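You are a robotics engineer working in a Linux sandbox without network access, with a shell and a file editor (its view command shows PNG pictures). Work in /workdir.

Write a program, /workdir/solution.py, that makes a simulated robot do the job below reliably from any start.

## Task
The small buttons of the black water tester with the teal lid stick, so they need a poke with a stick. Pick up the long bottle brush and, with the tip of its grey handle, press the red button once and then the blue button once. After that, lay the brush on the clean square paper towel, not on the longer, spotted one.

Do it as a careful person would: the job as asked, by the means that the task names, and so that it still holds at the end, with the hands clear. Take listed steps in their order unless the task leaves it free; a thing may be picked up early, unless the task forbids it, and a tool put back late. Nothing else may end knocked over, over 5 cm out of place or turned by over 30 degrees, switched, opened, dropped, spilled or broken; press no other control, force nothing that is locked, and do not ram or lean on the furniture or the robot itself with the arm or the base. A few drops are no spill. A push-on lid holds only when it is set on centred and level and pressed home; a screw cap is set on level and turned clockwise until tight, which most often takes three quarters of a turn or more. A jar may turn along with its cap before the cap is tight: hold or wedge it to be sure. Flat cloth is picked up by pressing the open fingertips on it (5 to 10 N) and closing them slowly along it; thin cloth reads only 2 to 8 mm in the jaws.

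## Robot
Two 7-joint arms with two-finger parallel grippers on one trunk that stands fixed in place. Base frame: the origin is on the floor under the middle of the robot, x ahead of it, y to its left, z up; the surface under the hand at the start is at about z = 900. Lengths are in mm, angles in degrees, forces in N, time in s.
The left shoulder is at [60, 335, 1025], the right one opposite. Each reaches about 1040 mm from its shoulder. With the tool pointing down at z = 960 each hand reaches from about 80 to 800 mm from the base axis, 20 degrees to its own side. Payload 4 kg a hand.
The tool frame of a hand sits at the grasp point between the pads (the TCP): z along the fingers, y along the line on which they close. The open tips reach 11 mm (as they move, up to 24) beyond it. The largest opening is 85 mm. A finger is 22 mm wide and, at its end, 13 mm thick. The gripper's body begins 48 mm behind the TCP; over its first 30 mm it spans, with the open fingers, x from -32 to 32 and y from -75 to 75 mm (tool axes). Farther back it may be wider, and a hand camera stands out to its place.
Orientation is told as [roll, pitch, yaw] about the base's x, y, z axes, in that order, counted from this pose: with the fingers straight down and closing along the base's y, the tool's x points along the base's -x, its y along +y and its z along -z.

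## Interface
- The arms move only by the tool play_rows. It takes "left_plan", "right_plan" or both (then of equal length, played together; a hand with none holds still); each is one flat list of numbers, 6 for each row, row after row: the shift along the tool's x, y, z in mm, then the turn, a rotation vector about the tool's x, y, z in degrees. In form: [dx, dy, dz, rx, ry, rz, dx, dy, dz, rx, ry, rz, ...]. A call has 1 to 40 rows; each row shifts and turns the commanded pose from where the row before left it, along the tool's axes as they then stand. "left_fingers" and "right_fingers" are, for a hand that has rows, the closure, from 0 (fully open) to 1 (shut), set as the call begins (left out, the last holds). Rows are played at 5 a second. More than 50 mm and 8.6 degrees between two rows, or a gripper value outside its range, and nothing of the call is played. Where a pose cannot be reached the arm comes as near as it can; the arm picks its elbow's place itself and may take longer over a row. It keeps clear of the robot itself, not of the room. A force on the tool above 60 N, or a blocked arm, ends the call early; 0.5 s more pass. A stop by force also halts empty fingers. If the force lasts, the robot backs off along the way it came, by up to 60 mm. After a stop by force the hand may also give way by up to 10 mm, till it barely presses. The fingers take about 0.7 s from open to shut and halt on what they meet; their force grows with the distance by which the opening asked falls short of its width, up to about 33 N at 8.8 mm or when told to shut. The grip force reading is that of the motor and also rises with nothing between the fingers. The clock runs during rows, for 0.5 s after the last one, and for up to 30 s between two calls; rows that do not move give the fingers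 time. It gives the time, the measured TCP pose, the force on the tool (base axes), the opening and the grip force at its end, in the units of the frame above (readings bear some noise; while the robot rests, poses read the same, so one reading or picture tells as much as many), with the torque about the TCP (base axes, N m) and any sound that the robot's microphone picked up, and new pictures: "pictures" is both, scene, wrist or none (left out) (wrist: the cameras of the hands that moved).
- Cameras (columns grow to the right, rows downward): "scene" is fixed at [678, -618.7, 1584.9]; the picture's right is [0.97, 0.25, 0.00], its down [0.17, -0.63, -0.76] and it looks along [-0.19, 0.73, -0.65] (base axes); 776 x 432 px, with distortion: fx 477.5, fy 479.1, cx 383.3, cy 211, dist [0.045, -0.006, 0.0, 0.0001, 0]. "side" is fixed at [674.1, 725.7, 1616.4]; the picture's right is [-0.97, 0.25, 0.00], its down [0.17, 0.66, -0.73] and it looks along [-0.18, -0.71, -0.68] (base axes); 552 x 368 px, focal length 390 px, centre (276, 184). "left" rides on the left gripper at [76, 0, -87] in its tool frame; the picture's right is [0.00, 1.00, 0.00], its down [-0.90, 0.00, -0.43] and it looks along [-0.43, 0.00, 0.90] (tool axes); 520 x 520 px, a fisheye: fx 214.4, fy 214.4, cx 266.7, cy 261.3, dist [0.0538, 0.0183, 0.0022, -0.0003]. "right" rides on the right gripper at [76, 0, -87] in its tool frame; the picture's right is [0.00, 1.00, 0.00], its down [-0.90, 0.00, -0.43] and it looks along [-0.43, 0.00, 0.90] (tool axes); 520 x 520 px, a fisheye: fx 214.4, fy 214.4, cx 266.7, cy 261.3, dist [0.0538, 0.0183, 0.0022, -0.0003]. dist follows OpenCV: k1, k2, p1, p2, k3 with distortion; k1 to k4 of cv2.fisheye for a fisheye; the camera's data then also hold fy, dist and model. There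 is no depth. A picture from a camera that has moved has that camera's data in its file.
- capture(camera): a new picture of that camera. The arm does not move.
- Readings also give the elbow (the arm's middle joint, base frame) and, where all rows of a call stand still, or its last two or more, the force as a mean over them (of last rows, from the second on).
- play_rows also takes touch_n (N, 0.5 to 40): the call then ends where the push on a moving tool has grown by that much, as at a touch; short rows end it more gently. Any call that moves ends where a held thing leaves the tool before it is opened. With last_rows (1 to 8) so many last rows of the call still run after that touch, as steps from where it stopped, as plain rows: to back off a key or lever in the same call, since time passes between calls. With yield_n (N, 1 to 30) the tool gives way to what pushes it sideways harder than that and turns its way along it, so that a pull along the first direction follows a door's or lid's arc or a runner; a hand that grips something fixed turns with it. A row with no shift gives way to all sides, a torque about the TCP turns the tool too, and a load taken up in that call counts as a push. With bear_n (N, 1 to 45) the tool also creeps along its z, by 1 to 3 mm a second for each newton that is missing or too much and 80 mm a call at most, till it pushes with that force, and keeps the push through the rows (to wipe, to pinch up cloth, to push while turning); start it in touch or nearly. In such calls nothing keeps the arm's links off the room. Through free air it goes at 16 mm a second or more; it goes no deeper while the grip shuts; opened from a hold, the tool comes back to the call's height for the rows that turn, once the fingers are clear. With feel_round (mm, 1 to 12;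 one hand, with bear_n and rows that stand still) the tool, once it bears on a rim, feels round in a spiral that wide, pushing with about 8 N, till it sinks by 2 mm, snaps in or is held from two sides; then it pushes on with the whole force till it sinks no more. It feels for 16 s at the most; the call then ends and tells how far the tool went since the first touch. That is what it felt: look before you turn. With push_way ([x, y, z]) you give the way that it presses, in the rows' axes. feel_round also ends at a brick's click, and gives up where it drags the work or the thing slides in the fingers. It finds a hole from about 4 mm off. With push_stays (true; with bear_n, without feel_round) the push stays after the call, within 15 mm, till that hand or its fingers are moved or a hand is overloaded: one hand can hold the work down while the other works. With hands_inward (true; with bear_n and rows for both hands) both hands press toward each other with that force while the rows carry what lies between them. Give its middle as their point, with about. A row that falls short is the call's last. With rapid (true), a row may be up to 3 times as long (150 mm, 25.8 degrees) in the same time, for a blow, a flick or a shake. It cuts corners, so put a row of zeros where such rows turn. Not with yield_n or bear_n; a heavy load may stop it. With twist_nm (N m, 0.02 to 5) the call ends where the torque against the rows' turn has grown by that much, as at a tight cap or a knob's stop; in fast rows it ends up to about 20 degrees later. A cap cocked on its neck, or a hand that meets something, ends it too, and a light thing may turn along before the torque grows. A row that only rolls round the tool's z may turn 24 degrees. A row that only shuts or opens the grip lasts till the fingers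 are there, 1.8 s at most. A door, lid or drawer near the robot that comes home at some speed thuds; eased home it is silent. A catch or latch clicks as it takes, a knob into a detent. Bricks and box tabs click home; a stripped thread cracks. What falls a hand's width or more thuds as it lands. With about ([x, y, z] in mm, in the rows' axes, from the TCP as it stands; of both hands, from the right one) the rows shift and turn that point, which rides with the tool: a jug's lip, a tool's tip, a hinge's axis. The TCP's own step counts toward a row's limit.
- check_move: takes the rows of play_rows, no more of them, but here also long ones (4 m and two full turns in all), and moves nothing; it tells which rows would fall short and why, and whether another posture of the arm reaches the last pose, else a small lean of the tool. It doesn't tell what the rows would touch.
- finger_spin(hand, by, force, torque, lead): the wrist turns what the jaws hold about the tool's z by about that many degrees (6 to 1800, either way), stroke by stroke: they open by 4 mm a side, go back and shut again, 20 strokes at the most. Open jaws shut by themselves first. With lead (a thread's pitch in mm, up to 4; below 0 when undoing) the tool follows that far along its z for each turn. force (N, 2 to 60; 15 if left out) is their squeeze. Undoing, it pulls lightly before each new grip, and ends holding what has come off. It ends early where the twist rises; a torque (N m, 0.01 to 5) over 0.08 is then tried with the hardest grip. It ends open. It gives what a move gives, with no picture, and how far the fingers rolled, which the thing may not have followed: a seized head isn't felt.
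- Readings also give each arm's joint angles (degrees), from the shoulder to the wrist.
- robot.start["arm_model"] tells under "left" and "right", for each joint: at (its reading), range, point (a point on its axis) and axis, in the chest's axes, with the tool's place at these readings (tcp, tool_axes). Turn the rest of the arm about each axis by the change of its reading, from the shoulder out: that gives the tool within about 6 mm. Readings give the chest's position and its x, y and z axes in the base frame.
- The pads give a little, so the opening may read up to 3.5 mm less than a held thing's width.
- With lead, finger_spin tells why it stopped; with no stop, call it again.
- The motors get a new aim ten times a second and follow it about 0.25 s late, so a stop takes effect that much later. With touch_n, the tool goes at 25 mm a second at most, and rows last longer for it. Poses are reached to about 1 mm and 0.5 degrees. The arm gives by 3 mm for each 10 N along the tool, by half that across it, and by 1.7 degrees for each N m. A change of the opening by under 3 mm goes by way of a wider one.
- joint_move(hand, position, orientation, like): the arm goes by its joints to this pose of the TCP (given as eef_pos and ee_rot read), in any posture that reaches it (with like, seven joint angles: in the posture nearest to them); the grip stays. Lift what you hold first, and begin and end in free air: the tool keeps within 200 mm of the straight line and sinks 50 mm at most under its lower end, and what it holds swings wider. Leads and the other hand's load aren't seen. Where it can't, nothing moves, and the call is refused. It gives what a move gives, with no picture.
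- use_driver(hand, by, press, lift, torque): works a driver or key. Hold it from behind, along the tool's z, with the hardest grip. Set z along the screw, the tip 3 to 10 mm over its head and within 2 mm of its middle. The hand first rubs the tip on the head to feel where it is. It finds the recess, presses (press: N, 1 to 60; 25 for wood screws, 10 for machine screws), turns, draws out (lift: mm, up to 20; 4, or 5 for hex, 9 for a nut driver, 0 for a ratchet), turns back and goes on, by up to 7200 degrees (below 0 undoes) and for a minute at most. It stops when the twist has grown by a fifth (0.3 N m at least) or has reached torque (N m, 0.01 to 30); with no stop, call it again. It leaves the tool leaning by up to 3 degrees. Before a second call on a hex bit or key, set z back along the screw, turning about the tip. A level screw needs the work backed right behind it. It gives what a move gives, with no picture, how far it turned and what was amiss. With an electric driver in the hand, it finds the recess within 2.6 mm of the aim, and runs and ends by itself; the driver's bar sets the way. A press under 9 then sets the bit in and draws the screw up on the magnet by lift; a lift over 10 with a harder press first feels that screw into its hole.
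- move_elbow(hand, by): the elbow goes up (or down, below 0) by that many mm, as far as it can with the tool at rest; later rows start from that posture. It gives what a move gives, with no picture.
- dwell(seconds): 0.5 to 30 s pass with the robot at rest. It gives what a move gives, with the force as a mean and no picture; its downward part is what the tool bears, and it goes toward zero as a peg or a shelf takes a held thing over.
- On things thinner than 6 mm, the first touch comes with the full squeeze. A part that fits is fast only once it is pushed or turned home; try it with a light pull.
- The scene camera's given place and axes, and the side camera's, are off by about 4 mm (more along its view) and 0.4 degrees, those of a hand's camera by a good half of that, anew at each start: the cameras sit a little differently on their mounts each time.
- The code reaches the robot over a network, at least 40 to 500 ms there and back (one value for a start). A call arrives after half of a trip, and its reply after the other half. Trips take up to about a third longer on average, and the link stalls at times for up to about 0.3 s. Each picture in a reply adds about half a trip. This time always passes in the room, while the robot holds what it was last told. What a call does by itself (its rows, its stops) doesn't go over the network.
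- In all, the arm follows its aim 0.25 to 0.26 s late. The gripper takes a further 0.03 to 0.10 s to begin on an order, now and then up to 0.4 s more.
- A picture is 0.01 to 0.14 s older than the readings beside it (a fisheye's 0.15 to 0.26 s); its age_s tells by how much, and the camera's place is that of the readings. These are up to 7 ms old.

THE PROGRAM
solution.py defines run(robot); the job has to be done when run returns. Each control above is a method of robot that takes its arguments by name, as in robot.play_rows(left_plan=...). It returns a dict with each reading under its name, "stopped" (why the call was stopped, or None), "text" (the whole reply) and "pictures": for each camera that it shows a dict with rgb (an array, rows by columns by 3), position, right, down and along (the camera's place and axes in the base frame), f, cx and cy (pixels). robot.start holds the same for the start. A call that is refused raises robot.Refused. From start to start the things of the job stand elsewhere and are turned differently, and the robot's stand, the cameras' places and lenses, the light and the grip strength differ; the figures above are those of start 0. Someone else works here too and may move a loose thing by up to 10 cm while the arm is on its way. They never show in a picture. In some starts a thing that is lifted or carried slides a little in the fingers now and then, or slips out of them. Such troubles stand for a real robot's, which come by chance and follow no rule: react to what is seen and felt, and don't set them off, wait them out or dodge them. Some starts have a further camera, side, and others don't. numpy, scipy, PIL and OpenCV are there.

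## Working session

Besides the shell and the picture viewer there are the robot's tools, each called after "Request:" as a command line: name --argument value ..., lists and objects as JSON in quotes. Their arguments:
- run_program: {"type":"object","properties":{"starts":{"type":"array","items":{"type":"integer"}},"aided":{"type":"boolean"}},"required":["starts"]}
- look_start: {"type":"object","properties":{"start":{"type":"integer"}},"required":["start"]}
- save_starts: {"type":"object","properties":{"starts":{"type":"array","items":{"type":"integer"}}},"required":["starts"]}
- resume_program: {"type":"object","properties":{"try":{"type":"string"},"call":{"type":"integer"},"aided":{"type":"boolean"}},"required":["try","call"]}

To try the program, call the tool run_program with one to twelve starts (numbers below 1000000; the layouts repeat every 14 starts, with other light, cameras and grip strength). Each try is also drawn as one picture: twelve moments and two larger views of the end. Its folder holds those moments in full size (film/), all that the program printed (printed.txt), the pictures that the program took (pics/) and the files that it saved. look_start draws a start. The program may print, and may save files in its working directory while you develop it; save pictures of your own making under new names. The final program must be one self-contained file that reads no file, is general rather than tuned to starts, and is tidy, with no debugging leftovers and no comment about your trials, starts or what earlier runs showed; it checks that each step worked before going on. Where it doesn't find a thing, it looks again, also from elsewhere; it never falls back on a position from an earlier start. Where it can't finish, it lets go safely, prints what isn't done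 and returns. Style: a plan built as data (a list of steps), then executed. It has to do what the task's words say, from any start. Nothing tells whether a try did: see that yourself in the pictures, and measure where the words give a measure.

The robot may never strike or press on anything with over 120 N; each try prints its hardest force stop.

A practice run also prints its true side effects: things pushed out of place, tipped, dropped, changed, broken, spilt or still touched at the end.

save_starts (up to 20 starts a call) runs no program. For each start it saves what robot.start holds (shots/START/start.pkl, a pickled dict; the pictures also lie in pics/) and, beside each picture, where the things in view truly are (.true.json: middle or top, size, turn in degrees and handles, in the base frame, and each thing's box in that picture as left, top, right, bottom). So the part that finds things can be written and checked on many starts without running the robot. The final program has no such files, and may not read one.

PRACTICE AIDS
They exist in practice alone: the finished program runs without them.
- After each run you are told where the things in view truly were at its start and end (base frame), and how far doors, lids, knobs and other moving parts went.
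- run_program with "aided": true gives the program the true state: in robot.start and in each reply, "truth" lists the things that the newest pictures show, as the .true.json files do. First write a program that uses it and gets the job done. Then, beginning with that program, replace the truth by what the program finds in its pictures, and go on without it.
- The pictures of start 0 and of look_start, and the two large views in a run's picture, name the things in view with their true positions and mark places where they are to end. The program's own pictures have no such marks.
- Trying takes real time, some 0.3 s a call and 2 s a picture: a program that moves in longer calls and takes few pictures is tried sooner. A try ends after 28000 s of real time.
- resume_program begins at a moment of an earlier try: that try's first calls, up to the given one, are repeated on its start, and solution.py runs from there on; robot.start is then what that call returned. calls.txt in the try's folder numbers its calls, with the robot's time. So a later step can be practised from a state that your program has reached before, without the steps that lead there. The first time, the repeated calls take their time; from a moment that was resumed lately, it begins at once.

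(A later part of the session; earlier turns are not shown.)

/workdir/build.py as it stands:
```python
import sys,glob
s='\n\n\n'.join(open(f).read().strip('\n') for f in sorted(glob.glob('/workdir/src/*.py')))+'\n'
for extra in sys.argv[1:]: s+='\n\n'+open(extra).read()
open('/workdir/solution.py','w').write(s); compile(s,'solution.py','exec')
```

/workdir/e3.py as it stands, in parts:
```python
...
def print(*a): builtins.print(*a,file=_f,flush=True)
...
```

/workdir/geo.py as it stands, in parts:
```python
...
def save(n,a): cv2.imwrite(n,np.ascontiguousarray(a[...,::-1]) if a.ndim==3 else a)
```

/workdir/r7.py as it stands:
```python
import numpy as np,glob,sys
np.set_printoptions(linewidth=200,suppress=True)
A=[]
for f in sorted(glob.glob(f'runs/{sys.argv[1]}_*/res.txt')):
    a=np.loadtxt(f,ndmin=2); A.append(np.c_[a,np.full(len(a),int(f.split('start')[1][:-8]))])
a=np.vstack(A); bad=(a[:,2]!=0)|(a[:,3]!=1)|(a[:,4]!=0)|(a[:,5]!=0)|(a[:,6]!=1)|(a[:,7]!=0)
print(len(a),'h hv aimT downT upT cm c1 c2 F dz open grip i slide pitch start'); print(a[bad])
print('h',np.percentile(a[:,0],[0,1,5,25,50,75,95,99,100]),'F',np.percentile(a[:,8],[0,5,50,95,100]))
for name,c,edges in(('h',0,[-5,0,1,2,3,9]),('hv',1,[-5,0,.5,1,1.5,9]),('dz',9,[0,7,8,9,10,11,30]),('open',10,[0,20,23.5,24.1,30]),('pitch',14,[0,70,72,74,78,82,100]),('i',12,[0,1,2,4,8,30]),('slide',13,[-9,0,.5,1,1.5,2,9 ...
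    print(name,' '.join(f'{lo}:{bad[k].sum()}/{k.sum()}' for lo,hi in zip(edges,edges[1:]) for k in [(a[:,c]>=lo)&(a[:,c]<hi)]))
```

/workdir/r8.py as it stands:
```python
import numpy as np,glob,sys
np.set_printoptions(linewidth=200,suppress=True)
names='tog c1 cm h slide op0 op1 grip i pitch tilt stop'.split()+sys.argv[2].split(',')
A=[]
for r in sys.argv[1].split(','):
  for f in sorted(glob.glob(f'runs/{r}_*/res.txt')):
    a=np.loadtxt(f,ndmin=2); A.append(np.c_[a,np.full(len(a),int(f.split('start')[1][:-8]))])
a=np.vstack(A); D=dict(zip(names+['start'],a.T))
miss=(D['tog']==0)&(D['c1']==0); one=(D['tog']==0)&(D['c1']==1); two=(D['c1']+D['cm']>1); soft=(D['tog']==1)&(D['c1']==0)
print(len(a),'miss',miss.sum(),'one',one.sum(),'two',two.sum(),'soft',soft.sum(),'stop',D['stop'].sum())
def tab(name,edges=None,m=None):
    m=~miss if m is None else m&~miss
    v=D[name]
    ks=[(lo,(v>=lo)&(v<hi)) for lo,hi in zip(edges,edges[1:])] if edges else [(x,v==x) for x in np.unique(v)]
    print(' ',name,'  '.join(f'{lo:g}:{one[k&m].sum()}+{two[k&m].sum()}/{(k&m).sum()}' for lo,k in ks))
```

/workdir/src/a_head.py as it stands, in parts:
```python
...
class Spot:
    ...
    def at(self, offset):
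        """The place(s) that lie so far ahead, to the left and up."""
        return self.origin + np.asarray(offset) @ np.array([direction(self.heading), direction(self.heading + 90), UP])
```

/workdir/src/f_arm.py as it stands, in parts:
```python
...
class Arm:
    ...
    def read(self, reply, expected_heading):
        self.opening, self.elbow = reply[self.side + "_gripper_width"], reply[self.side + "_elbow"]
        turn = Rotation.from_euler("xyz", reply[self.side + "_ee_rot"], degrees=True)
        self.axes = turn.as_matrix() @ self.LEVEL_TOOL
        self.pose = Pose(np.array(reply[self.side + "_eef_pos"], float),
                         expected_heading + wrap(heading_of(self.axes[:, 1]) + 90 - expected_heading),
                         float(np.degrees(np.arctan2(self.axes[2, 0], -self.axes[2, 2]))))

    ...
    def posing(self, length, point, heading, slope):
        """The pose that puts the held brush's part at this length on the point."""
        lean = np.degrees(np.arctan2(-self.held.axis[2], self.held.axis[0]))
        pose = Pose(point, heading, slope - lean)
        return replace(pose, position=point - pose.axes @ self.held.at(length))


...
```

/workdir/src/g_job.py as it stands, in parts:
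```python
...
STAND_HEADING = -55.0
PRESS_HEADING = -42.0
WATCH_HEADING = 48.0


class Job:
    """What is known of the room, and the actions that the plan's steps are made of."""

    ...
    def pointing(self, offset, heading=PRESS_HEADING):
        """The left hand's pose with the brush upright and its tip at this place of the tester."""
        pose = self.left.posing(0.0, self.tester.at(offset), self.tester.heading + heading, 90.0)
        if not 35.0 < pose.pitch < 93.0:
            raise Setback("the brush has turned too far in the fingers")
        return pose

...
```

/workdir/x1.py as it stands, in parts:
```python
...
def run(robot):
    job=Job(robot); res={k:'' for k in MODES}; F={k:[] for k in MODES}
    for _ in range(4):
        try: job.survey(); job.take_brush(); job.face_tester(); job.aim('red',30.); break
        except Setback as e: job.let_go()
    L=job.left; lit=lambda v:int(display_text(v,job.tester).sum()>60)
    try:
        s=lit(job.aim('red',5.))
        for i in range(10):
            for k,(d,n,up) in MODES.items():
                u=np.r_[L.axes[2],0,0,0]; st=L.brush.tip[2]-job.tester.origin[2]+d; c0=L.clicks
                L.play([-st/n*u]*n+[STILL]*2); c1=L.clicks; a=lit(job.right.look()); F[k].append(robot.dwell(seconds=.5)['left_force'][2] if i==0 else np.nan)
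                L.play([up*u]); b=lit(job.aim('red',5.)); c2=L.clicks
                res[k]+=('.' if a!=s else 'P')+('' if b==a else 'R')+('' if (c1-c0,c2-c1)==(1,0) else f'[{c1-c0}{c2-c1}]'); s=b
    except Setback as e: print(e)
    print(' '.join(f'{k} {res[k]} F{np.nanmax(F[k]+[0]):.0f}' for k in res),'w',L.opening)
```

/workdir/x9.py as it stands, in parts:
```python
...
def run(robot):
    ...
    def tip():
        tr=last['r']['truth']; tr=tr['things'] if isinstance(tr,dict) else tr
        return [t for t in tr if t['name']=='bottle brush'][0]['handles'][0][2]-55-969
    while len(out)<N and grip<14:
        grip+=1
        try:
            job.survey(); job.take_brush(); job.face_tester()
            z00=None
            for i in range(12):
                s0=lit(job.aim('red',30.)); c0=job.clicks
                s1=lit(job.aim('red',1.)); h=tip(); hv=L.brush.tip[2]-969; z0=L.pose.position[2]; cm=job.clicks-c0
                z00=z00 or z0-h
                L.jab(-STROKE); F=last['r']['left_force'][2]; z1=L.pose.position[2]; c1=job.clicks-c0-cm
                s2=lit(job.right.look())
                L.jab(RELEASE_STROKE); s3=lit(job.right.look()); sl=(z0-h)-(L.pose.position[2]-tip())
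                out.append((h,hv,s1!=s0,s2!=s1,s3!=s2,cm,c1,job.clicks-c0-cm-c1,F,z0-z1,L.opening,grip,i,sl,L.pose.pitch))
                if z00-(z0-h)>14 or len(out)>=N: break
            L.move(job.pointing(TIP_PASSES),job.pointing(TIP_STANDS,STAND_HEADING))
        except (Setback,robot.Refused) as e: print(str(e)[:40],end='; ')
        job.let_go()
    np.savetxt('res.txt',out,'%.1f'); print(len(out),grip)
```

```bash
cd /workdir && cat > /tmp/a.py <<'E'
exec(open('r8.py').read())
ok=(D['stop']==0)&(D['op0']>=23.5)&(D['h']>-2)
for name,m in (('all',ok),('deep',ok&(D['d']>=23)),('deep,low',ok&(D['d']>=23)&(D['h']<5)),('rolled deep low',(D['op0']<20)&(D['stop']==0)&(D['d']>=23)&(D['h']<5)&(D['h']>-2)&(D['tilt']>69))):
  print(name); tab('tilt',[0,72,76,79,82,84,86,88,100],m)
# rotation in the pads per stroke
x=D['pitch']-D['tilt']; nxt=(np.roll(D['i'],-1)==D['i']+1); rot=np.roll(x,-1)-x
for lo,hi in ((66,72),(72,76),(76,79),(79,82),(82,86),(86,95)):
  m=nxt&ok&(D['tilt']>=lo)&(D['tilt']<hi)&(D['d']>=27)&(D['hold']==1); print(lo,m.sum(),np.percentile(rot[m],[5,50,95]).round(1),rot[m].mean().round(2))
E
python /tmp/a.py 048,049 hh,d,pause,hold,lean,off; rm -rf runs/049_*/pics
```

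```text
2785 miss 21 one 33 two 36 soft 6 stop 10.0
all
  tilt 0:0+0/83  72:0+0/60  76:1+1/248  79:1+1/209  82:1+0/49  84:5+8/361  86:0+0/2  88:8+0/458
deep
  tilt 0:0+0/83  72:0+0/58  76:1+0/114  79:0+1/92  82:0+0/17  84:0+2/108  86:0+0/1  88:2+0/202
deep,low
  tilt 0:0+0/74  72:0+0/50  76:0+0/72  79:0+0/45  82:0+0/11  84:0+1/52  86:0+0/1  88:1+0/82
rolled deep low
  tilt 0:0+0/0  72:0+0/0  76:0+0/23  79:1+2/238  82:0+2/207  84:0+0/37  86:0+0/77  88:0+0/90
66 37 [0.8 2.4 7.7] 3.01
72 23 [0.2 2.4 4.9] 2.39
76 57 [-0.5  1.   4.2] 1.22
79 48 [-1.4  0.8  2.9] 0.69
82 55 [-0.3  0.8  1.9] 0.74
86 93 [-4.3  0.9  3.8] 0.43
```

```bash
cd /workdir && cp -r src src_bak5 && python - <<'E'
p='src/g_job.py'; s=open(p).read()
s=s.replace('''PRESS_HEADING = -42.0
''','''PRESS_HEADING = -42.0
''')
s=s.replace('''WATCH_HEADING = 48.0
''','''WATCH_HEADING = 48.0

# The brush leans a little as it pokes, since a tip that lands flat may make a button chatter.
PRESS_SLOPE = 83.0
''')
s=s.replace('''with the brush upright and its tip at this place of the tester."""
        pose = self.left.posing(0.0, self.tester.at(offset), self.tester.heading + heading, 90.0)
        if not 35.0 < pose.pitch < 93.0:''','''with the brush stood up and its tip at this place of the tester."""
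        pose = self.left.posing(0.0, self.tester.at(offset), self.tester.heading + heading, PRESS_SLOPE)
        if not 35.0 < pose.pitch < 86.0:''')
open(p,'w').write(s)
s=open('x9.py').read().replace('N=70','N=90').replace('grip<14','grip<16').replace("if z00-(z0-h)>14 or","if z00-(z0-h)>10 or L.pose.pitch>76 or").replace('range(12)','range(10)')
open('x12.py','w').write(s)
E
diff -r src src_bak5; python build.py x12.py
```

```text
diff -r src/g_job.py src_bak5/g_job.py
26,28d25
< # The brush leans a little as it pokes, since a tip that lands flat may make a button chatter.
< PRESS_SLOPE = 83.0
< 
149,151c146,148
<         """The left hand's pose with the brush stood up and its tip at this place of the tester."""
<         pose = self.left.posing(0.0, self.tester.at(offset), self.tester.heading + heading, PRESS_SLOPE)
<         if not 35.0 < pose.pitch < 86.0:
---
>         """The left hand's pose with the brush upright and its tip at this place of the tester."""
>         pose = self.left.posing(0.0, self.tester.at(offset), self.tester.heading + heading, 90.0)
>         if not 35.0 < pose.pitch < 93.0:
```

Request:
run_program --starts '[305,207,301,306,310,311]' --aided true

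```text
start 305: the program ran to its end; ended at 1370 s after 1144 calls; force stops 0; side effects: none; picture: runs/050_start305/film.png
truly, at the start (base frame, mm): bottle brush middle [518.0, -93.0, 932.0], turned -162.0 degrees; power button middle [830.0, 55.0, 966.0], slid to -0.0 (shut 0.0, open 3.0); zero button middle [830.0, 98.0, 966.0], slid to -0.0 (shut 0.0, open 3.0); spare paper towel middle [500.0, 350.0, 900.0]; pool thermometer middle [780.0, -150.0, 907.0], turned -70.0 degrees; tablet tub middle [760.0, -280.0, 930.0], turned -90.0 degrees; read button middle [830.0, 5.0, 966.0], slid to -0.0 (shut 0.0, open 3.0); chlorine tablet middle [760.0, -308.0, 911.0], turned -90.0 degrees; top right test bench drawer middle [701.0, -163.0, 769.0], slid to 0.0 (shut 0.0, open 655.0); chlorine tablet middle [788.0, -280.0, 911.0], turned -90.0 degrees
truly, at the end (base frame, mm): bottle brush middle [567.0, 77.0, 932.0], turned -54.0 degrees; power button middle [830.0, 55.0, 966.0], slid to -0.0 (shut 0.0, open 3.0); zero button middle [830.0, 98.0, 966.0], slid to -0.0 (shut 0.0, open 3.0); spare paper towel middle [500.0, 350.0, 900.0]; chlorine comparator middle [678.0, 454.0, 947.0], turned -96.0 degrees; yellow dropper cap middle [790.0, 340.0, 971.0], turned -85.0 degrees; dpd dye dropper middle [790.0, 340.0, 940.0], turned -85.0 degrees; yellow dropper cap middle [790.0, 410.0, 971.0], turned -82.0 degrees
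truly, parts that move: power button slides from 0 (shut) to 3 (open) mm: -0 at the start, -0 to 3 on the way, -0 at the end; zero button slides from 0 (shut) to 3 (open) mm: -0 at the start, -0 to -0 on the way, -0 at the end; read button slides from 0 (shut) to 3 (open) mm: -0 at the start, -0 to -0 on the way, -0 at the end; top right test bench drawer slides from 0 (shut) to 655 (open) mm: 0 at the start, 0 to 0 on the way, 0 at the end; photometer lid turns from 0 (shut) to 88 (open) degrees: -0 at the start, -0 to -0 on the way, -0 at the end
90 11

start 207: the program ran to its end; ended at 1699 s after 1200 calls; force stops 0; side effects: none; picture: runs/050_start207/film.png
truly, at the start (base frame, mm): bottle brush middle [518.0, -93.0, 932.0], turned -162.0 degrees; power button middle [830.0, 55.0, 966.0], slid to -0.0 (shut 0.0, open 3.0); zero button middle [830.0, 98.0, 966.0], slid to -0.0 (shut 0.0, open 3.0); spare paper towel middle [500.0, 350.0, 900.0]; chlorine tablet middle [732.0, -280.0, 911.0], turned -90.0 degrees; pool thermometer middle [780.0, -150.0, 907.0], turned -70.0 degrees; tablet tub middle [760.0, -280.0, 930.0], turned -90.0 degrees; read button middle [830.0, 5.0, 966.0], slid to -0.0 (shut 0.0, open 3.0); chlorine tablet middle [760.0, -308.0, 911.0], turned -90.0 degrees; chlorine tablet middle [788.0, -280.0, 911.0], turned -90.0 degrees; top right test bench drawer middle [701.0, -163.0, 769.0], slid to 0.0 (shut 0.0, open 655.0)
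truly, at the end (base frame, mm): bottle brush middle [567.0, 70.0, 932.0], turned -55.0 degrees; power button middle [830.0, 55.0, 966.0], slid to -0.0 (shut 0.0, open 3.0); zero button middle [830.0, 98.0, 966.0], slid to -0.0 (shut 0.0, open 3.0); spare paper towel middle [500.0, 350.0, 900.0]; chlorine comparator middle [678.0, 454.0, 947.0], turned -96.0 degrees; yellow dropper cap middle [790.0, 340.0, 971.0], turned -85.0 degrees; dpd dye dropper middle [790.0, 340.0, 940.0], turned -85.0 degrees; yellow dropper cap middle [790.0, 410.0, 971.0], turned -82.0 degrees
truly, parts that move: power button slides from 0 (shut) to 3 (open) mm: -0 at the start, -0 to 3 on the way, -0 at the end; zero button slides from 0 (shut) to 3 (open) mm: -0 at the start, -0 to -0 on the way, -0 at the end; read button slides from 0 (shut) to 3 (open) mm: -0 at the start, -0 to -0 on the way, -0 at the end; top right test bench drawer slides from 0 (shut) to 655 (open) mm: 0 at the start, 0 to 0 on the way, 0 at the end; photometer lid turns from 0 (shut) to 88 (open) degrees: -0 at the start, -0 to -0 on the way, -0 at the end
the brush is not where it was seen; 90 11

start 301: the program ran to its end; ended at 1412 s after 1132 calls; force stops 0; side effects: none; picture: runs/050_start301/film.png
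truly, at the start (base frame, mm): bottle brush middle [543.0, 133.0, 932.0], turned 173.0 degrees; power button middle [830.0, 55.0, 966.0], slid to -0.0 (shut 0.0, open 3.0); zero button middle [830.0, 98.0, 966.0], slid to -0.0 (shut 0.0, open 3.0); spare paper towel middle [500.0, 350.0, 900.0]; pool thermometer middle [730.0, -178.0, 907.0], turned -70.0 degrees; chlorine comparator middle [678.0, 454.0, 947.0], turned -96.0 degrees; chlorine tablet middle [710.0, -280.0, 911.0], turned -90.0 degrees; read button middle [830.0, 5.0, 966.0], slid to -0.0 (shut 0.0, open 3.0); chlorine tablet middle [682.0, -308.0, 911.0], turned -90.0 degrees; tablet tub middle [710.0, -308.0, 930.0], turned -90.0 degrees
truly, at the end (base frame, mm): bottle brush middle [564.0, 72.0, 932.0], turned -55.0 degrees; power button middle [830.0, 55.0, 966.0], slid to -0.0 (shut 0.0, open 3.0); zero button middle [830.0, 98.0, 966.0], slid to -0.0 (shut 0.0, open 3.0); spare paper towel middle [500.0, 350.0, 900.0]; chlorine comparator middle [678.0, 454.0, 947.0], turned -96.0 degrees; yellow dropper cap middle [790.0, 340.0, 971.0], turned -85.0 degrees; dpd dye dropper middle [790.0, 340.0, 940.0], turned -85.0 degrees; yellow dropper cap middle [790.0, 410.0, 971.0], turned -82.0 degrees
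truly, parts that move: power button slides from 0 (shut) to 3 (open) mm: -0 at the start, -0 to 3 on the way, -0 at the end; zero button slides from 0 (shut) to 3 (open) mm: -0 at the start, -0 to -0 on the way, -0 at the end; read button slides from 0 (shut) to 3 (open) mm: -0 at the start, -0 to -0 on the way, -0 at the end; photometer lid turns from 0 (shut) to 88 (open) degrees: -0 at the start, -0 to -0 on the way, -0 at the end
90 11

start 306: the program ran to its end; ended at 1257 s after 1146 calls; force stops 0; side effects: none; picture: runs/050_start306/film.png
truly, at the start (base frame, mm): bottle brush middle [652.0, 56.0, 932.0], turned -7.0 degrees; power button middle [880.0, 55.0, 966.0], slid to -0.0 (shut 0.0, open 3.0); zero button middle [880.0, 98.0, 966.0], slid to -0.0 (shut 0.0, open 3.0); spare paper towel middle [550.0, 350.0, 900.0]
truly, at the end (base frame, mm): bottle brush middle [617.0, 71.0, 932.0], turned -54.0 degrees; power button middle [880.0, 55.0, 966.0], slid to -0.0 (shut 0.0, open 3.0); zero button middle [880.0, 98.0, 966.0], slid to -0.0 (shut 0.0, open 3.0); spare paper towel middle [550.0, 350.0, 900.0]; chlorine comparator middle [728.0, 454.0, 947.0], turned -96.0 degrees; yellow dropper cap middle [840.0, 340.0, 971.0], turned -85.0 degrees; dpd dye dropper middle [840.0, 340.0, 940.0], turned -85.0 degrees
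truly, parts that move: power button slides from 0 (shut) to 3 (open) mm: -0 at the start, -0 to 3 on the way, -0 at the end; zero button slides from 0 (shut) to 3 (open) mm: -0 at the start, -0 to -0 on the way, -0 at the end; read button slides from 0 (shut) to 3 (open) mm: -0 at the start, -0 to -0 on the way, -0 at the end; photometer lid turns from 0 (shut) to 88 (open) degrees: -0 at the start, -0 to -0 on the way, -0 at the end; top right test bench drawer slides from 0 (shut) to 655 (open) mm: 0 at the start, 0 to 0 on the way, 0 at the end
90 9

start 310: the program ran to its end; ended at 1522 s after 1137 calls; force stops 0; side effects: none; picture: runs/050_start310/film.png
truly, at the start (base frame, mm): bottle brush middle [568.0, -117.0, 932.0], turned 83.0 degrees; power button middle [880.0, 55.0, 966.0], slid to -0.0 (shut 0.0, open 3.0); zero button middle [880.0, 98.0, 966.0], slid to -0.0 (shut 0.0, open 3.0); spare paper towel middle [550.0, 350.0, 900.0]; pool thermometer middle [780.0, -203.0, 907.0], turned -70.0 degrees; tablet tub middle [760.0, -333.0, 930.0], turned -90.0 degrees
truly, at the end (base frame, mm): bottle brush middle [620.0, 76.0, 931.0], turned -59.0 degrees; power button middle [880.0, 55.0, 966.0], slid to -0.0 (shut 0.0, open 3.0); zero button middle [880.0, 98.0, 966.0], slid to -0.0 (shut 0.0, open 3.0); spare paper towel middle [550.0, 350.0, 900.0]; chlorine comparator middle [728.0, 454.0, 947.0], turned -96.0 degrees; yellow dropper cap middle [840.0, 340.0, 971.0], turned -85.0 degrees; dpd dye dropper middle [840.0, 340.0, 940.0], turned -85.0 degrees; yellow dropper cap middle [840.0, 410.0, 971.0], turned -82.0 degrees
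truly, parts that move: power button slides from 0 (shut) to 3 (open) mm: -0 at the start, -0 to 3 on the way, -0 at the end; zero button slides from 0 (shut) to 3 (open) mm: -0 at the start, -0 to -0 on the way, -0 at the end; top right test bench drawer slides from 0 (shut) to 655 (open) mm: 0 at the start, 0 to 0 on the way, 0 at the end; read button slides from 0 (shut) to 3 (open) mm: -0 at the start, -0 to -0 on the way, -0 at the end; second right test bench drawer slides from 0 (shut) to 655 (open) mm: 0 at the start, 0 to 0 on the way, 0 at the end; photometer lid turns from 0 (shut) to 88 (open) degrees: -0 at the start, -0 to -0 on the way, -0 at the end
90 12

start 311: the program ran to its end; ended at 1279 s after 1095 calls; force stops 0; side effects: none; picture: runs/050_start311/film.png
truly, at the start (base frame, mm): bottle brush middle [589.0, 140.0, 932.0], turned -159.0 degrees; power button middle [830.0, 55.0, 966.0], slid to -0.0 (shut 0.0, open 3.0); zero button middle [830.0, 98.0, 966.0], slid to -0.0 (shut 0.0, open 3.0); spare paper towel middle [500.0, 350.0, 900.0]
truly, at the end (base frame, mm): bottle brush middle [566.0, 68.0, 932.0], turned -53.0 degrees; power button middle [830.0, 55.0, 966.0], slid to -0.0 (shut 0.0, open 3.0); zero button middle [830.0, 98.0, 966.0], slid to -0.0 (shut 0.0, open 3.0); spare paper towel middle [500.0, 350.0, 900.0]; chlorine comparator middle [678.0, 454.0, 947.0], turned -96.0 degrees; yellow dropper cap middle [790.0, 340.0, 971.0], turned -85.0 degrees; dpd dye dropper middle [790.0, 340.0, 940.0], turned -85.0 degrees
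truly, parts that move: power button slides from 0 (shut) to 3 (open) mm: -0 at the start, -0 to 3 on the way, -0 at the end; zero button slides from 0 (shut) to 3 (open) mm: -0 at the start, -0 to -0 on the way, -0 at the end; read button slides from 0 (shut) to 3 (open) mm: -0 at the start, -0 to -0 on the way, -0 at the end; photometer lid turns from 0 (shut) to 88 (open) degrees: -0 at the start, -0 to -0 on the way, -0 at the end
90 10
```

```bash
cd /workdir && python build.py && python r7.py 050; echo; cut -c1-60 runs/044_start304/calls.txt | sed -n 24,60p | tr '\n' ';'; ls runs/044_start304/pics/*right.png | tr '\n' ' '
```

```text
540 h hv aimT downT upT cm c1 c2 F dz open grip i slide pitch start
[[  1.    0.1   0.    0.    0.    0.    1.    0.   22.7   8.   24.2   1.    4.   -0.5  74.6 207. ]
 [  0.    1.2   0.    0.    0.    0.    1.    0.   19.7   6.8  24.3   1.    5.   -0.2  73.  311. ]
 [  1.    1.4   0.    0.    0.    0.    2.    0.   21.2   8.   24.3   1.    7.    0.7  76.8 311. ]]
h [-2. -1.  0.  1.  1.  2.  3.  3.  3.] F [15.2 16.5 18.9 21.5 23.2]
h -5:0/22 0:1/84 1:2/201 2:0/200 3:0/33
hv -5:0/10 0:1/90 0.5:0/161 1:2/152 1.5:0/127
dz 0:1/73 7:0/147 8:2/229 9:0/90 10:0/1 11:0/0
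open 0:0/0 20:0/5 23.5:0/33 24.1:3/502
pitch 0:0/231 70:0/106 72:1/105 74:2/98 78:0/0 82:0/0
i 0:0/63 1:0/63 2:0/122 4:3/216 8:0/76
slide -9:2/164 0:0/196 0.5:1/141 1:0/38 1.5:0/1 2:0/0
F -9:0/144 18:0/127 19:1/129 20:0/94 21:2/46

24 56.9 s play_rows;25 57.0 s capture;26 59.2 s play_rows;27 59.3 s capture;28 61.3 s play_rows;29 61.4 s capture;30 63.4 s play_rows;31 63.5 s capture;32 65.4 s play_rows;33 65.5 s capture;34 67.4 s play_rows;35 67.5 s capture;36 71.9 s play_rows;37 75.2 s play_rows;38 76.6 s play_rows;39 80.3 s play_rows;40 82.3 s play_rows;41 84.5 s play_rows;42 85.6 s play_rows;43 86.6 s play_rows;44 100.4 s joint_move;45 101.4 s play_rows;46 105.3 s joint_move;47 106.3 s play_rows;48 106.4 s capture;49 106.5 s capture;50 106.7 s capture;51 106.8 s capture;52 113.9 s play_rows;53 114.0 s check_move;54 116.8 s play_rows;55 116.9 s capture;56 118.9 s play_rows;57 119.0 s capture;58 122.2 s play_rows;59 122.3 s capture;60 124.8 s play_rows;runs/044_start304/pics/000_right.png runs/044_start304/pics/008_right.png runs/044_start304/pics/028_right.png runs/044_start304/pics/032_right.png runs/044_start304/pics/034_right.png runs/044_start304/pics/037_right.png runs/044_start304/pics/039_right.png runs/044_start304/pics/041_right.png runs/044_start304/pics/044_right.png runs/044_start304/pics/063_right.png runs/044_start304/pics/082_right.png runs/044_start304/pics/086_right.png runs/044_start304/pics/088_right.png runs/044_start304/pics/090_right.png runs/044_start304/pics/092_right.png runs/044_start304/pics/096_right.png runs/044_start304/pics/098_right.png runs/044_start304/pics/100_right.png runs/044_start304/pics/104_right.png runs/044_start304/pics/109_right.png runs/044_start304/pics/121_right.png 
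```

```bash
cd /workdir && rm -rf runs/050_*/pics; cat shim.py | head -50; python - <<'E'
from PIL import Image
d='runs/044_start304/pics/'
n=['032','034','037','039','041','044']
W=Image.new('RGB',(3*440,2*440))
for i,k in enumerate(n):
    im=Image.open(d+k+'_right.png').crop((150,100,370,320)).resize((440,440),Image.LANCZOS)
    W.paste(im,(i%3*440,i//3*440))
W.save('z.png')
E
```

```text
import sys as _sys, pickle as _pickle, time as _time, builtins as _b
_dev=open('dev.txt','w'); _LOG=[]; _T={}; _S=dict(job=None,clock=0,read={})
def _d(*a): _b.print(*a,file=_dev,flush=True)
def print(*a): _b.print(*a); _d('>>>',*a)
def _where():
    f=_sys._getframe(2); n=[]
    while f:
        if isinstance(f.f_locals.get('self'),Job) and f.f_code.co_name not in('look','call','views_from_lookouts','<listcomp>','<genexpr>'): n.append(f.f_code.co_name)
        f=f.f_back
    return '.'.join(n[::-1])
def _things(r):
    tr=r.get('truth') or []; tr=tr['things'] if isinstance(tr,dict) else tr
    return {t['name']:t for t in tr}
class _Robot:
    def __init__(s,r): s.r=r; s.start=r.start; s.Refused=r.Refused; _T.update(_things(r.start)); _S['read']={k:v for k,v in r.start.items() if k not in('pictures','truth','arm_model')}
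    def __getattr__(s,name):
        def call(**kw):
            w=_where()
            try: r=getattr(s.r,name)(**kw)
            except s.r.Refused as e: _d('REFUSED',w,name,e); raise
            if name in('capture','check_move') and name not in _S: _S[name]=1; _d('KEYS',name,list(r))
            if name=='capture':
                c=kw['camera']; _T.update(_things(r)); _LOG.append(dict(tag=w,cam=c,pic=r['pictures'][c],truth=r.get('truth'),read=_S['read'],cpu=_time.process_time()))
            elif name=='check_move': _d('    check',r['text'][:200])
            else:
                _S['read']={k:v for k,v in r.items() if k not in('pictures','truth')}
                h=kw.get('hand') or ('left' if 'left_plan' in kw else 'right')
                _d(f"[{r['clock']}] {w} {name[:5]} {h[0]} n={len(kw.get(h+'_plan',[]))//6} p={np.round(r[h+'_eef_pos']).astype(int)} F={r[h+'_force']} w={r[h+'_gripper_width']} q={np.round(r[h+'_joint angles']).astype(int)} e={np.round(r[h+'_elbow']).astype(int)} {r.get('heard') or ''} {(r['stopped'] or '')[:90]}")
            return r
        return call
def _true_brush():
    t=_T.get('bottle brush')
    if not t: return None
    h=np.array(t['handles'][0]); d=unit(np.array(t['centre'])-h)
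    if t['tilt']<3: d=direction(t['yaw'],4.8)
    elif _S['job'].left.held is not None: d=Rotation.from_rotvec(-_S['job'].left.axes[:,1]*np.radians(4.5)).apply(d)
    return Brush(h-55*d,d)
def _wrap(name):
    f=globals()[name]
    def g(*a,**k):
        t0=_time.process_time(); r=f(*a,**k); s=''
        if isinstance(r,Brush):
            s=f'score {r.score:.2f} tip {r.tip.round(1)} hd {r.heading:.0f}'; t=_true_brush()
            if name!='spot_brush': s+=f' shift {(r.tip-a[1].tip).round(1)} {np.degrees(np.arccos(min(1,r.axis@a[1].axis))):.1f}'
            if t: s+=f' ERR {(r.tip-t.tip).round(1)} {np.degrees(np.arccos(min(1,r.axis@t.axis))):.1f}'
        elif isinstance(r,Spot):
            s=f'score {r.score:.2f} at {r.origin.round(1)} hd {r.heading:.1f}'
            t=_T.get('power button' if name=='find_tester' else 'spare paper towel')
            if t: s+=f" ERR {(r.origin-(t['handles'][0] if name=='find_tester' else t['centre'])).round(1)}"
        elif name=='display_text': s=f'lit {r.sum()}'
```

View /workdir/z.png

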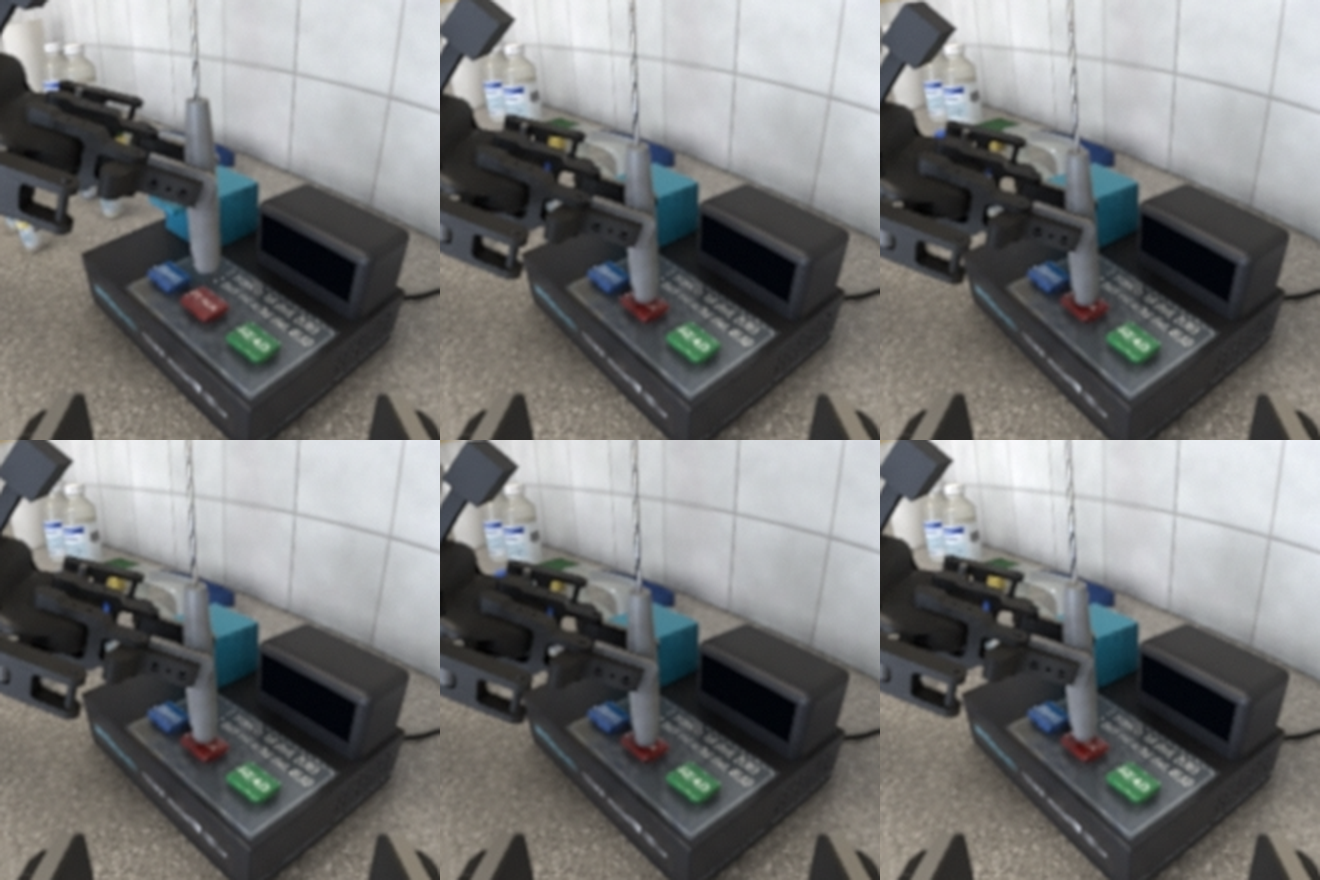

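```bash
cd /workdir && sed -n 50,80p shim.py; python build.py shim.py
```

```text
        elif name=='display_text': s=f'lit {r.sum()}'
        else: s=str(None if r is None else np.round(r,1))
        _d(f'    #{len(_LOG)-1} {name} {s} ({_time.process_time()-t0:.1f}s)'); return r
    globals()[name]=g
for _n in('spot_brush','fit_lying','fit_held','find_tester','find_towel','display_text','mount_offset'): _wrap(_n)
_init=Job.__init__
def _init2(s,r): _S['job']=s; _init(s,r)
Job.__init__=_init2
_run=run
def run(robot):
    for c,p in robot.start['pictures'].items(): _LOG.append(dict(tag='start',cam=c,pic=p,truth=robot.start.get('truth'),read={k:v for k,v in robot.start.items() if k not in('pictures','truth')}))
    try: _run(_Robot(robot))
    finally: _pickle.dump(_LOG,open('log.pkl','wb'))
```

Request:
run_program --starts '[304,206,303,108]' --aided true

```text
start 304: the program ran to its end; ended at 97 s after 53 calls; force stops 0; side effects: none; picture: runs/051_start304/film.png
truly, at the start (base frame, mm): bottle brush middle [410.0, 12.0, 932.0], turned -84.0 degrees; power button middle [780.0, 55.0, 966.0], slid to -0.0 (shut 0.0, open 3.0); zero button middle [780.0, 98.0, 966.0], slid to -0.0 (shut 0.0, open 3.0); spare paper towel middle [450.0, 350.0, 900.0]; chlorine tablet middle [695.0, -280.0, 911.0], turned -90.0 degrees; pool thermometer middle [743.0, -150.0, 907.0], turned -70.0 degrees; chlorine tablet middle [723.0, -252.0, 911.0], turned -90.0 degrees; tablet tub middle [723.0, -280.0, 930.0], turned -90.0 degrees; read button middle [780.0, 5.0, 966.0], slid to -0.0 (shut 0.0, open 3.0); chlorine comparator middle [628.0, 454.0, 947.0], turned -96.0 degrees; chlorine tablet middle [723.0, -308.0, 911.0], turned -90.0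 degrees; yellow dropper cap middle [740.0, 340.0, 971.0], turned -85.0 degrees; chlorine tablet middle [751.0, -280.0, 911.0], turned -90.0 degrees; top right test bench drawer middle [651.0, -163.0, 769.0], slid to 0.0 (shut 0.0, open 655.0); dpd dye dropper middle [740.0, 340.0, 940.0], turned -85.0 degrees; yellow dropper cap middle [740.0, 410.0, 971.0], turned -82.0 degrees
truly, at the end (base frame, mm): bottle brush middle [448.0, 351.0, 933.0], turned -47.0 degrees; power button middle [780.0, 55.0, 966.0], slid to -0.0 (shut 0.0, open 3.0); zero button middle [780.0, 98.0, 966.0], slid to -0.0 (shut 0.0, open 3.0); spare paper towel middle [450.0, 350.0, 900.0]; chlorine tablet middle [695.0, -280.0, 911.0], turned -90.0 degrees; chlorine comparator middle [628.0, 454.0, 947.0], turned -96.0 degrees; tablet tub middle [723.0, -280.0, 930.0], turned -90.0 degrees; chlorine tablet middle [723.0, -252.0, 911.0], turned -90.0 degrees; yellow dropper cap middle [740.0, 340.0, 971.0], turned -85.0 degrees
truly, parts that move: power button slides from 0 (shut) to 3 (open) mm: -0 at the start, -0 to 3 on the way, -0 at the end; zero button slides from 0 (shut) to 3 (open) mm: -0 at the start, -0 to 3 on the way, -0 at the end; read button slides from 0 (shut) to 3 (open) mm: -0 at the start, -0 to -0 on the way, -0 at the end; top right test bench drawer slides from 0 (shut) to 655 (open) mm: 0 at the start, 0 to 0 on the way, 0 at the end; photometer lid turns from 0 (shut) to 88 (open) degrees: -0 at the start, -0 to -0 on the way, -0 at the end; left test bench cupboard door turns from 0 (shut) to 94 (open) degrees: 0 at the start, 0 to 0 on the way, 0 at the end
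Done: both buttons are pressed and the brush lies on the clean towel.

start 206: the program ran to its end; ended at 98 s after 55 calls; force stops 0; side effects: none; picture: runs/051_start206/film.png
truly, at the start (base frame, mm): bottle brush middle [410.0, 12.0, 932.0], turned -84.0 degrees; power button middle [780.0, 55.0, 966.0], slid to -0.0 (shut 0.0, open 3.0); zero button middle [780.0, 98.0, 966.0], slid to -0.0 (shut 0.0, open 3.0); spare paper towel middle [450.0, 350.0, 900.0]
truly, at the end (base frame, mm): bottle brush middle [465.0, 370.0, 932.0], turned -47.0 degrees; power button middle [780.0, 55.0, 966.0], slid to -0.0 (shut 0.0, open 3.0); zero button middle [780.0, 98.0, 966.0], slid to -0.0 (shut 0.0, open 3.0); spare paper towel middle [450.0, 349.0, 900.0]; chlorine comparator middle [628.0, 454.0, 947.0], turned -96.0 degrees; tablet tub middle [723.0, -280.0, 930.0], turned -90.0 degrees; chlorine tablet middle [723.0, -252.0, 911.0], turned -90.0 degrees; yellow dropper cap middle [740.0, 340.0, 971.0], turned -85.0 degrees
truly, parts that move: power button slides from 0 (shut) to 3 (open) mm: -0 at the start, -0 to 3 on the way, -0 at the end; zero button slides from 0 (shut) to 3 (open) mm: -0 at the start, -0 to 3 on the way, -0 at the end; read button slides from 0 (shut) to 3 (open) mm: -0 at the start, -0 to -0 on the way, -0 at the end; photometer lid turns from 0 (shut) to 88 (open) degrees: -0 at the start, -0 to -0 on the way, 0 at the end; left test bench cupboard door turns from 0 (shut) to 94 (open) degrees: 0 at the start, 0 to 0 on the way, 0 at the end
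The red button clicked, but the display did not change.
The blue button clicked, but the display did not change.
Done: both buttons are pressed and the brush lies on the clean towel.

start 303: the program ran to its end; ended at 108 s after 56 calls; force stops 0; side effects: none; picture: runs/051_start303/film.png
truly, at the start (base frame, mm): bottle brush middle [469.0, -58.0, 932.0], turned 102.0 degrees; power button middle [780.0, 105.0, 966.0], slid to -0.0 (shut 0.0, open 3.0); zero button middle [780.0, 148.0, 966.0], slid to -0.0 (shut 0.0, open 3.0); spare paper towel middle [450.0, 400.0, 900.0]; chlorine comparator middle [628.0, 504.0, 947.0], turned -96.0 degrees; yellow dropper cap middle [740.0, 390.0, 971.0], turned -85.0 degrees; chlorine tablet middle [617.0, -202.0, 911.0], turned -90.0 degrees; tablet tub middle [617.0, -230.0, 930.0], turned -90.0 degrees; pool thermometer middle [637.0, -100.0, 907.0], turned -70.0 degrees; yellow dropper cap middle [740.0, 460.0, 971.0], turned -82.0 degrees; dpd dye dropper middle [740.0, 390.0, 940.0], turned -85.0 degrees; chlorine tablet middle [617.0, -258.0, 911.0], turned -90.0 degrees; chlorine tablet middle [645.0, -230.0, 911.0], turned -90.0 degrees; dpd buffer dropper middle [740.0, 460.0, 940.0], turned -82.0 degrees; red dropper cap middle [740.0, 530.0, 971.0], turned -79.0 degrees; phenol red dropper middle [740.0, 530.0, 940.0], turned -79.0 degrees
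truly, at the end (base frame, mm): bottle brush middle [453.0, 396.0, 933.0], turned -47.0 degrees; power button middle [780.0, 105.0, 966.0], slid to -0.0 (shut 0.0, open 3.0); zero button middle [780.0, 148.0, 966.0], slid to -0.0 (shut 0.0, open 3.0); spare paper towel middle [451.0, 398.0, 900.0]; chlorine tablet middle [589.0, -230.0, 911.0], turned -90.0 degrees; tablet tub middle [617.0, -230.0, 930.0], turned -90.0 degrees; chlorine tablet middle [617.0, -202.0, 911.0], turned -90.0 degrees; chlorine tablet middle [617.0, -258.0, 911.0], turned -90.0 degrees; chlorine tablet middle [645.0, -230.0, 911.0], turned -90.0 degrees; pool thermometer middle [637.0, -100.0, 907.0], turned -70.0 degrees; spare sample bottle cap middle [757.0, -220.0, 1023.0], turned -84.0 degrees; spare sample bottle middle [757.0, -220.0, 964.0], turned -84.0 degrees
truly, parts that move: power button slides from 0 (shut) to 3 (open) mm: -0 at the start, -0 to 3 on the way, -0 at the end; zero button slides from 0 (shut) to 3 (open) mm: -0 at the start, -0 to 3 on the way, -0 at the end; read button slides from 0 (shut) to 3 (open) mm: -0 at the start, -0 to -0 on the way, -0 at the end; photometer lid turns from 0 (shut) to 88 (open) degrees: -0 at the start, -0 to -0 on the way, -0 at the end; left test bench cupboard door turns from 0 (shut) to 94 (open) degrees: 0 at the start, 0 to 0 on the way, 0 at the end
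Done: both buttons are pressed and the brush lies on the clean towel.

start 108: the program ran to its end; ended at 99 s after 57 calls; force stops 0; side effects: none; picture: runs/051_start108/film.png
truly, at the start (base frame, mm): bottle brush middle [410.0, 12.0, 932.0], turned -84.0 degrees; power button middle [780.0, 55.0, 966.0], slid to -0.0 (shut 0.0, open 3.0); zero button middle [780.0, 98.0, 966.0], slid to -0.0 (shut 0.0, open 3.0); spare paper towel middle [450.0, 350.0, 900.0]; chlorine comparator middle [628.0, 454.0, 947.0], turned -96.0 degrees; yellow dropper cap middle [740.0, 340.0, 971.0], turned -85.0 degrees; yellow dropper cap middle [740.0, 410.0, 971.0], turned -82.0 degrees; dpd dye dropper middle [740.0, 340.0, 940.0], turned -85.0 degrees; dpd buffer dropper middle [740.0, 410.0, 940.0], turned -82.0 degrees; red dropper cap middle [740.0, 480.0, 971.0], turned -79.0 degrees; phenol red dropper middle [740.0, 480.0, 940.0], turned -79.0 degrees; blue dropper cap middle [850.0, 340.0, 971.0], turned -94.0 degrees; blue dropper cap middle [850.0, 410.0, 971.0], turned -91.0 degrees; edta titrant dropper middle [850.0, 340.0, 940.0], turned -94.0 degrees
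truly, at the end (base frame, mm): bottle brush middle [449.0, 353.0, 933.0], turned -47.0 degrees; power button middle [780.0, 55.0, 966.0], slid to -0.0 (shut 0.0, open 3.0); zero button middle [780.0, 98.0, 966.0], slid to -0.0 (shut 0.0, open 3.0); spare paper towel middle [450.0, 350.0, 900.0]; chlorine tablet middle [695.0, -280.0, 911.0], turned -90.0 degrees; chlorine comparator middle [628.0, 454.0, 947.0], turned -96.0 degrees; tablet tub middle [723.0, -280.0, 930.0], turned -90.0 degrees; chlorine tablet middle [723.0, -252.0, 911.0], turned -90.0 degrees; yellow dropper cap middle [740.0, 340.0, 971.0], turned -85.0 degrees
truly, parts that move: power button slides from 0 (shut) to 3 (open) mm: -0 at the start, -0 to 3 on the way, -0 at the end; zero button slides from 0 (shut) to 3 (open) mm: -0 at the start, -0 to 3 on the way, -0 at the end; read button slides from 0 (shut) to 3 (open) mm: -0 at the start, -0 to -0 on the way, -0 at the end; photometer lid turns from 0 (shut) to 88 (open) degrees: -0 at the start, -0 to -0 on the way, -0 at the end; left test bench cupboard door turns from 0 (shut) to 94 (open) degrees: 0 at the start, 0 to 0 on the way, 0 at the end
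Done: both buttons are pressed and the brush lies on the clean towel.
```

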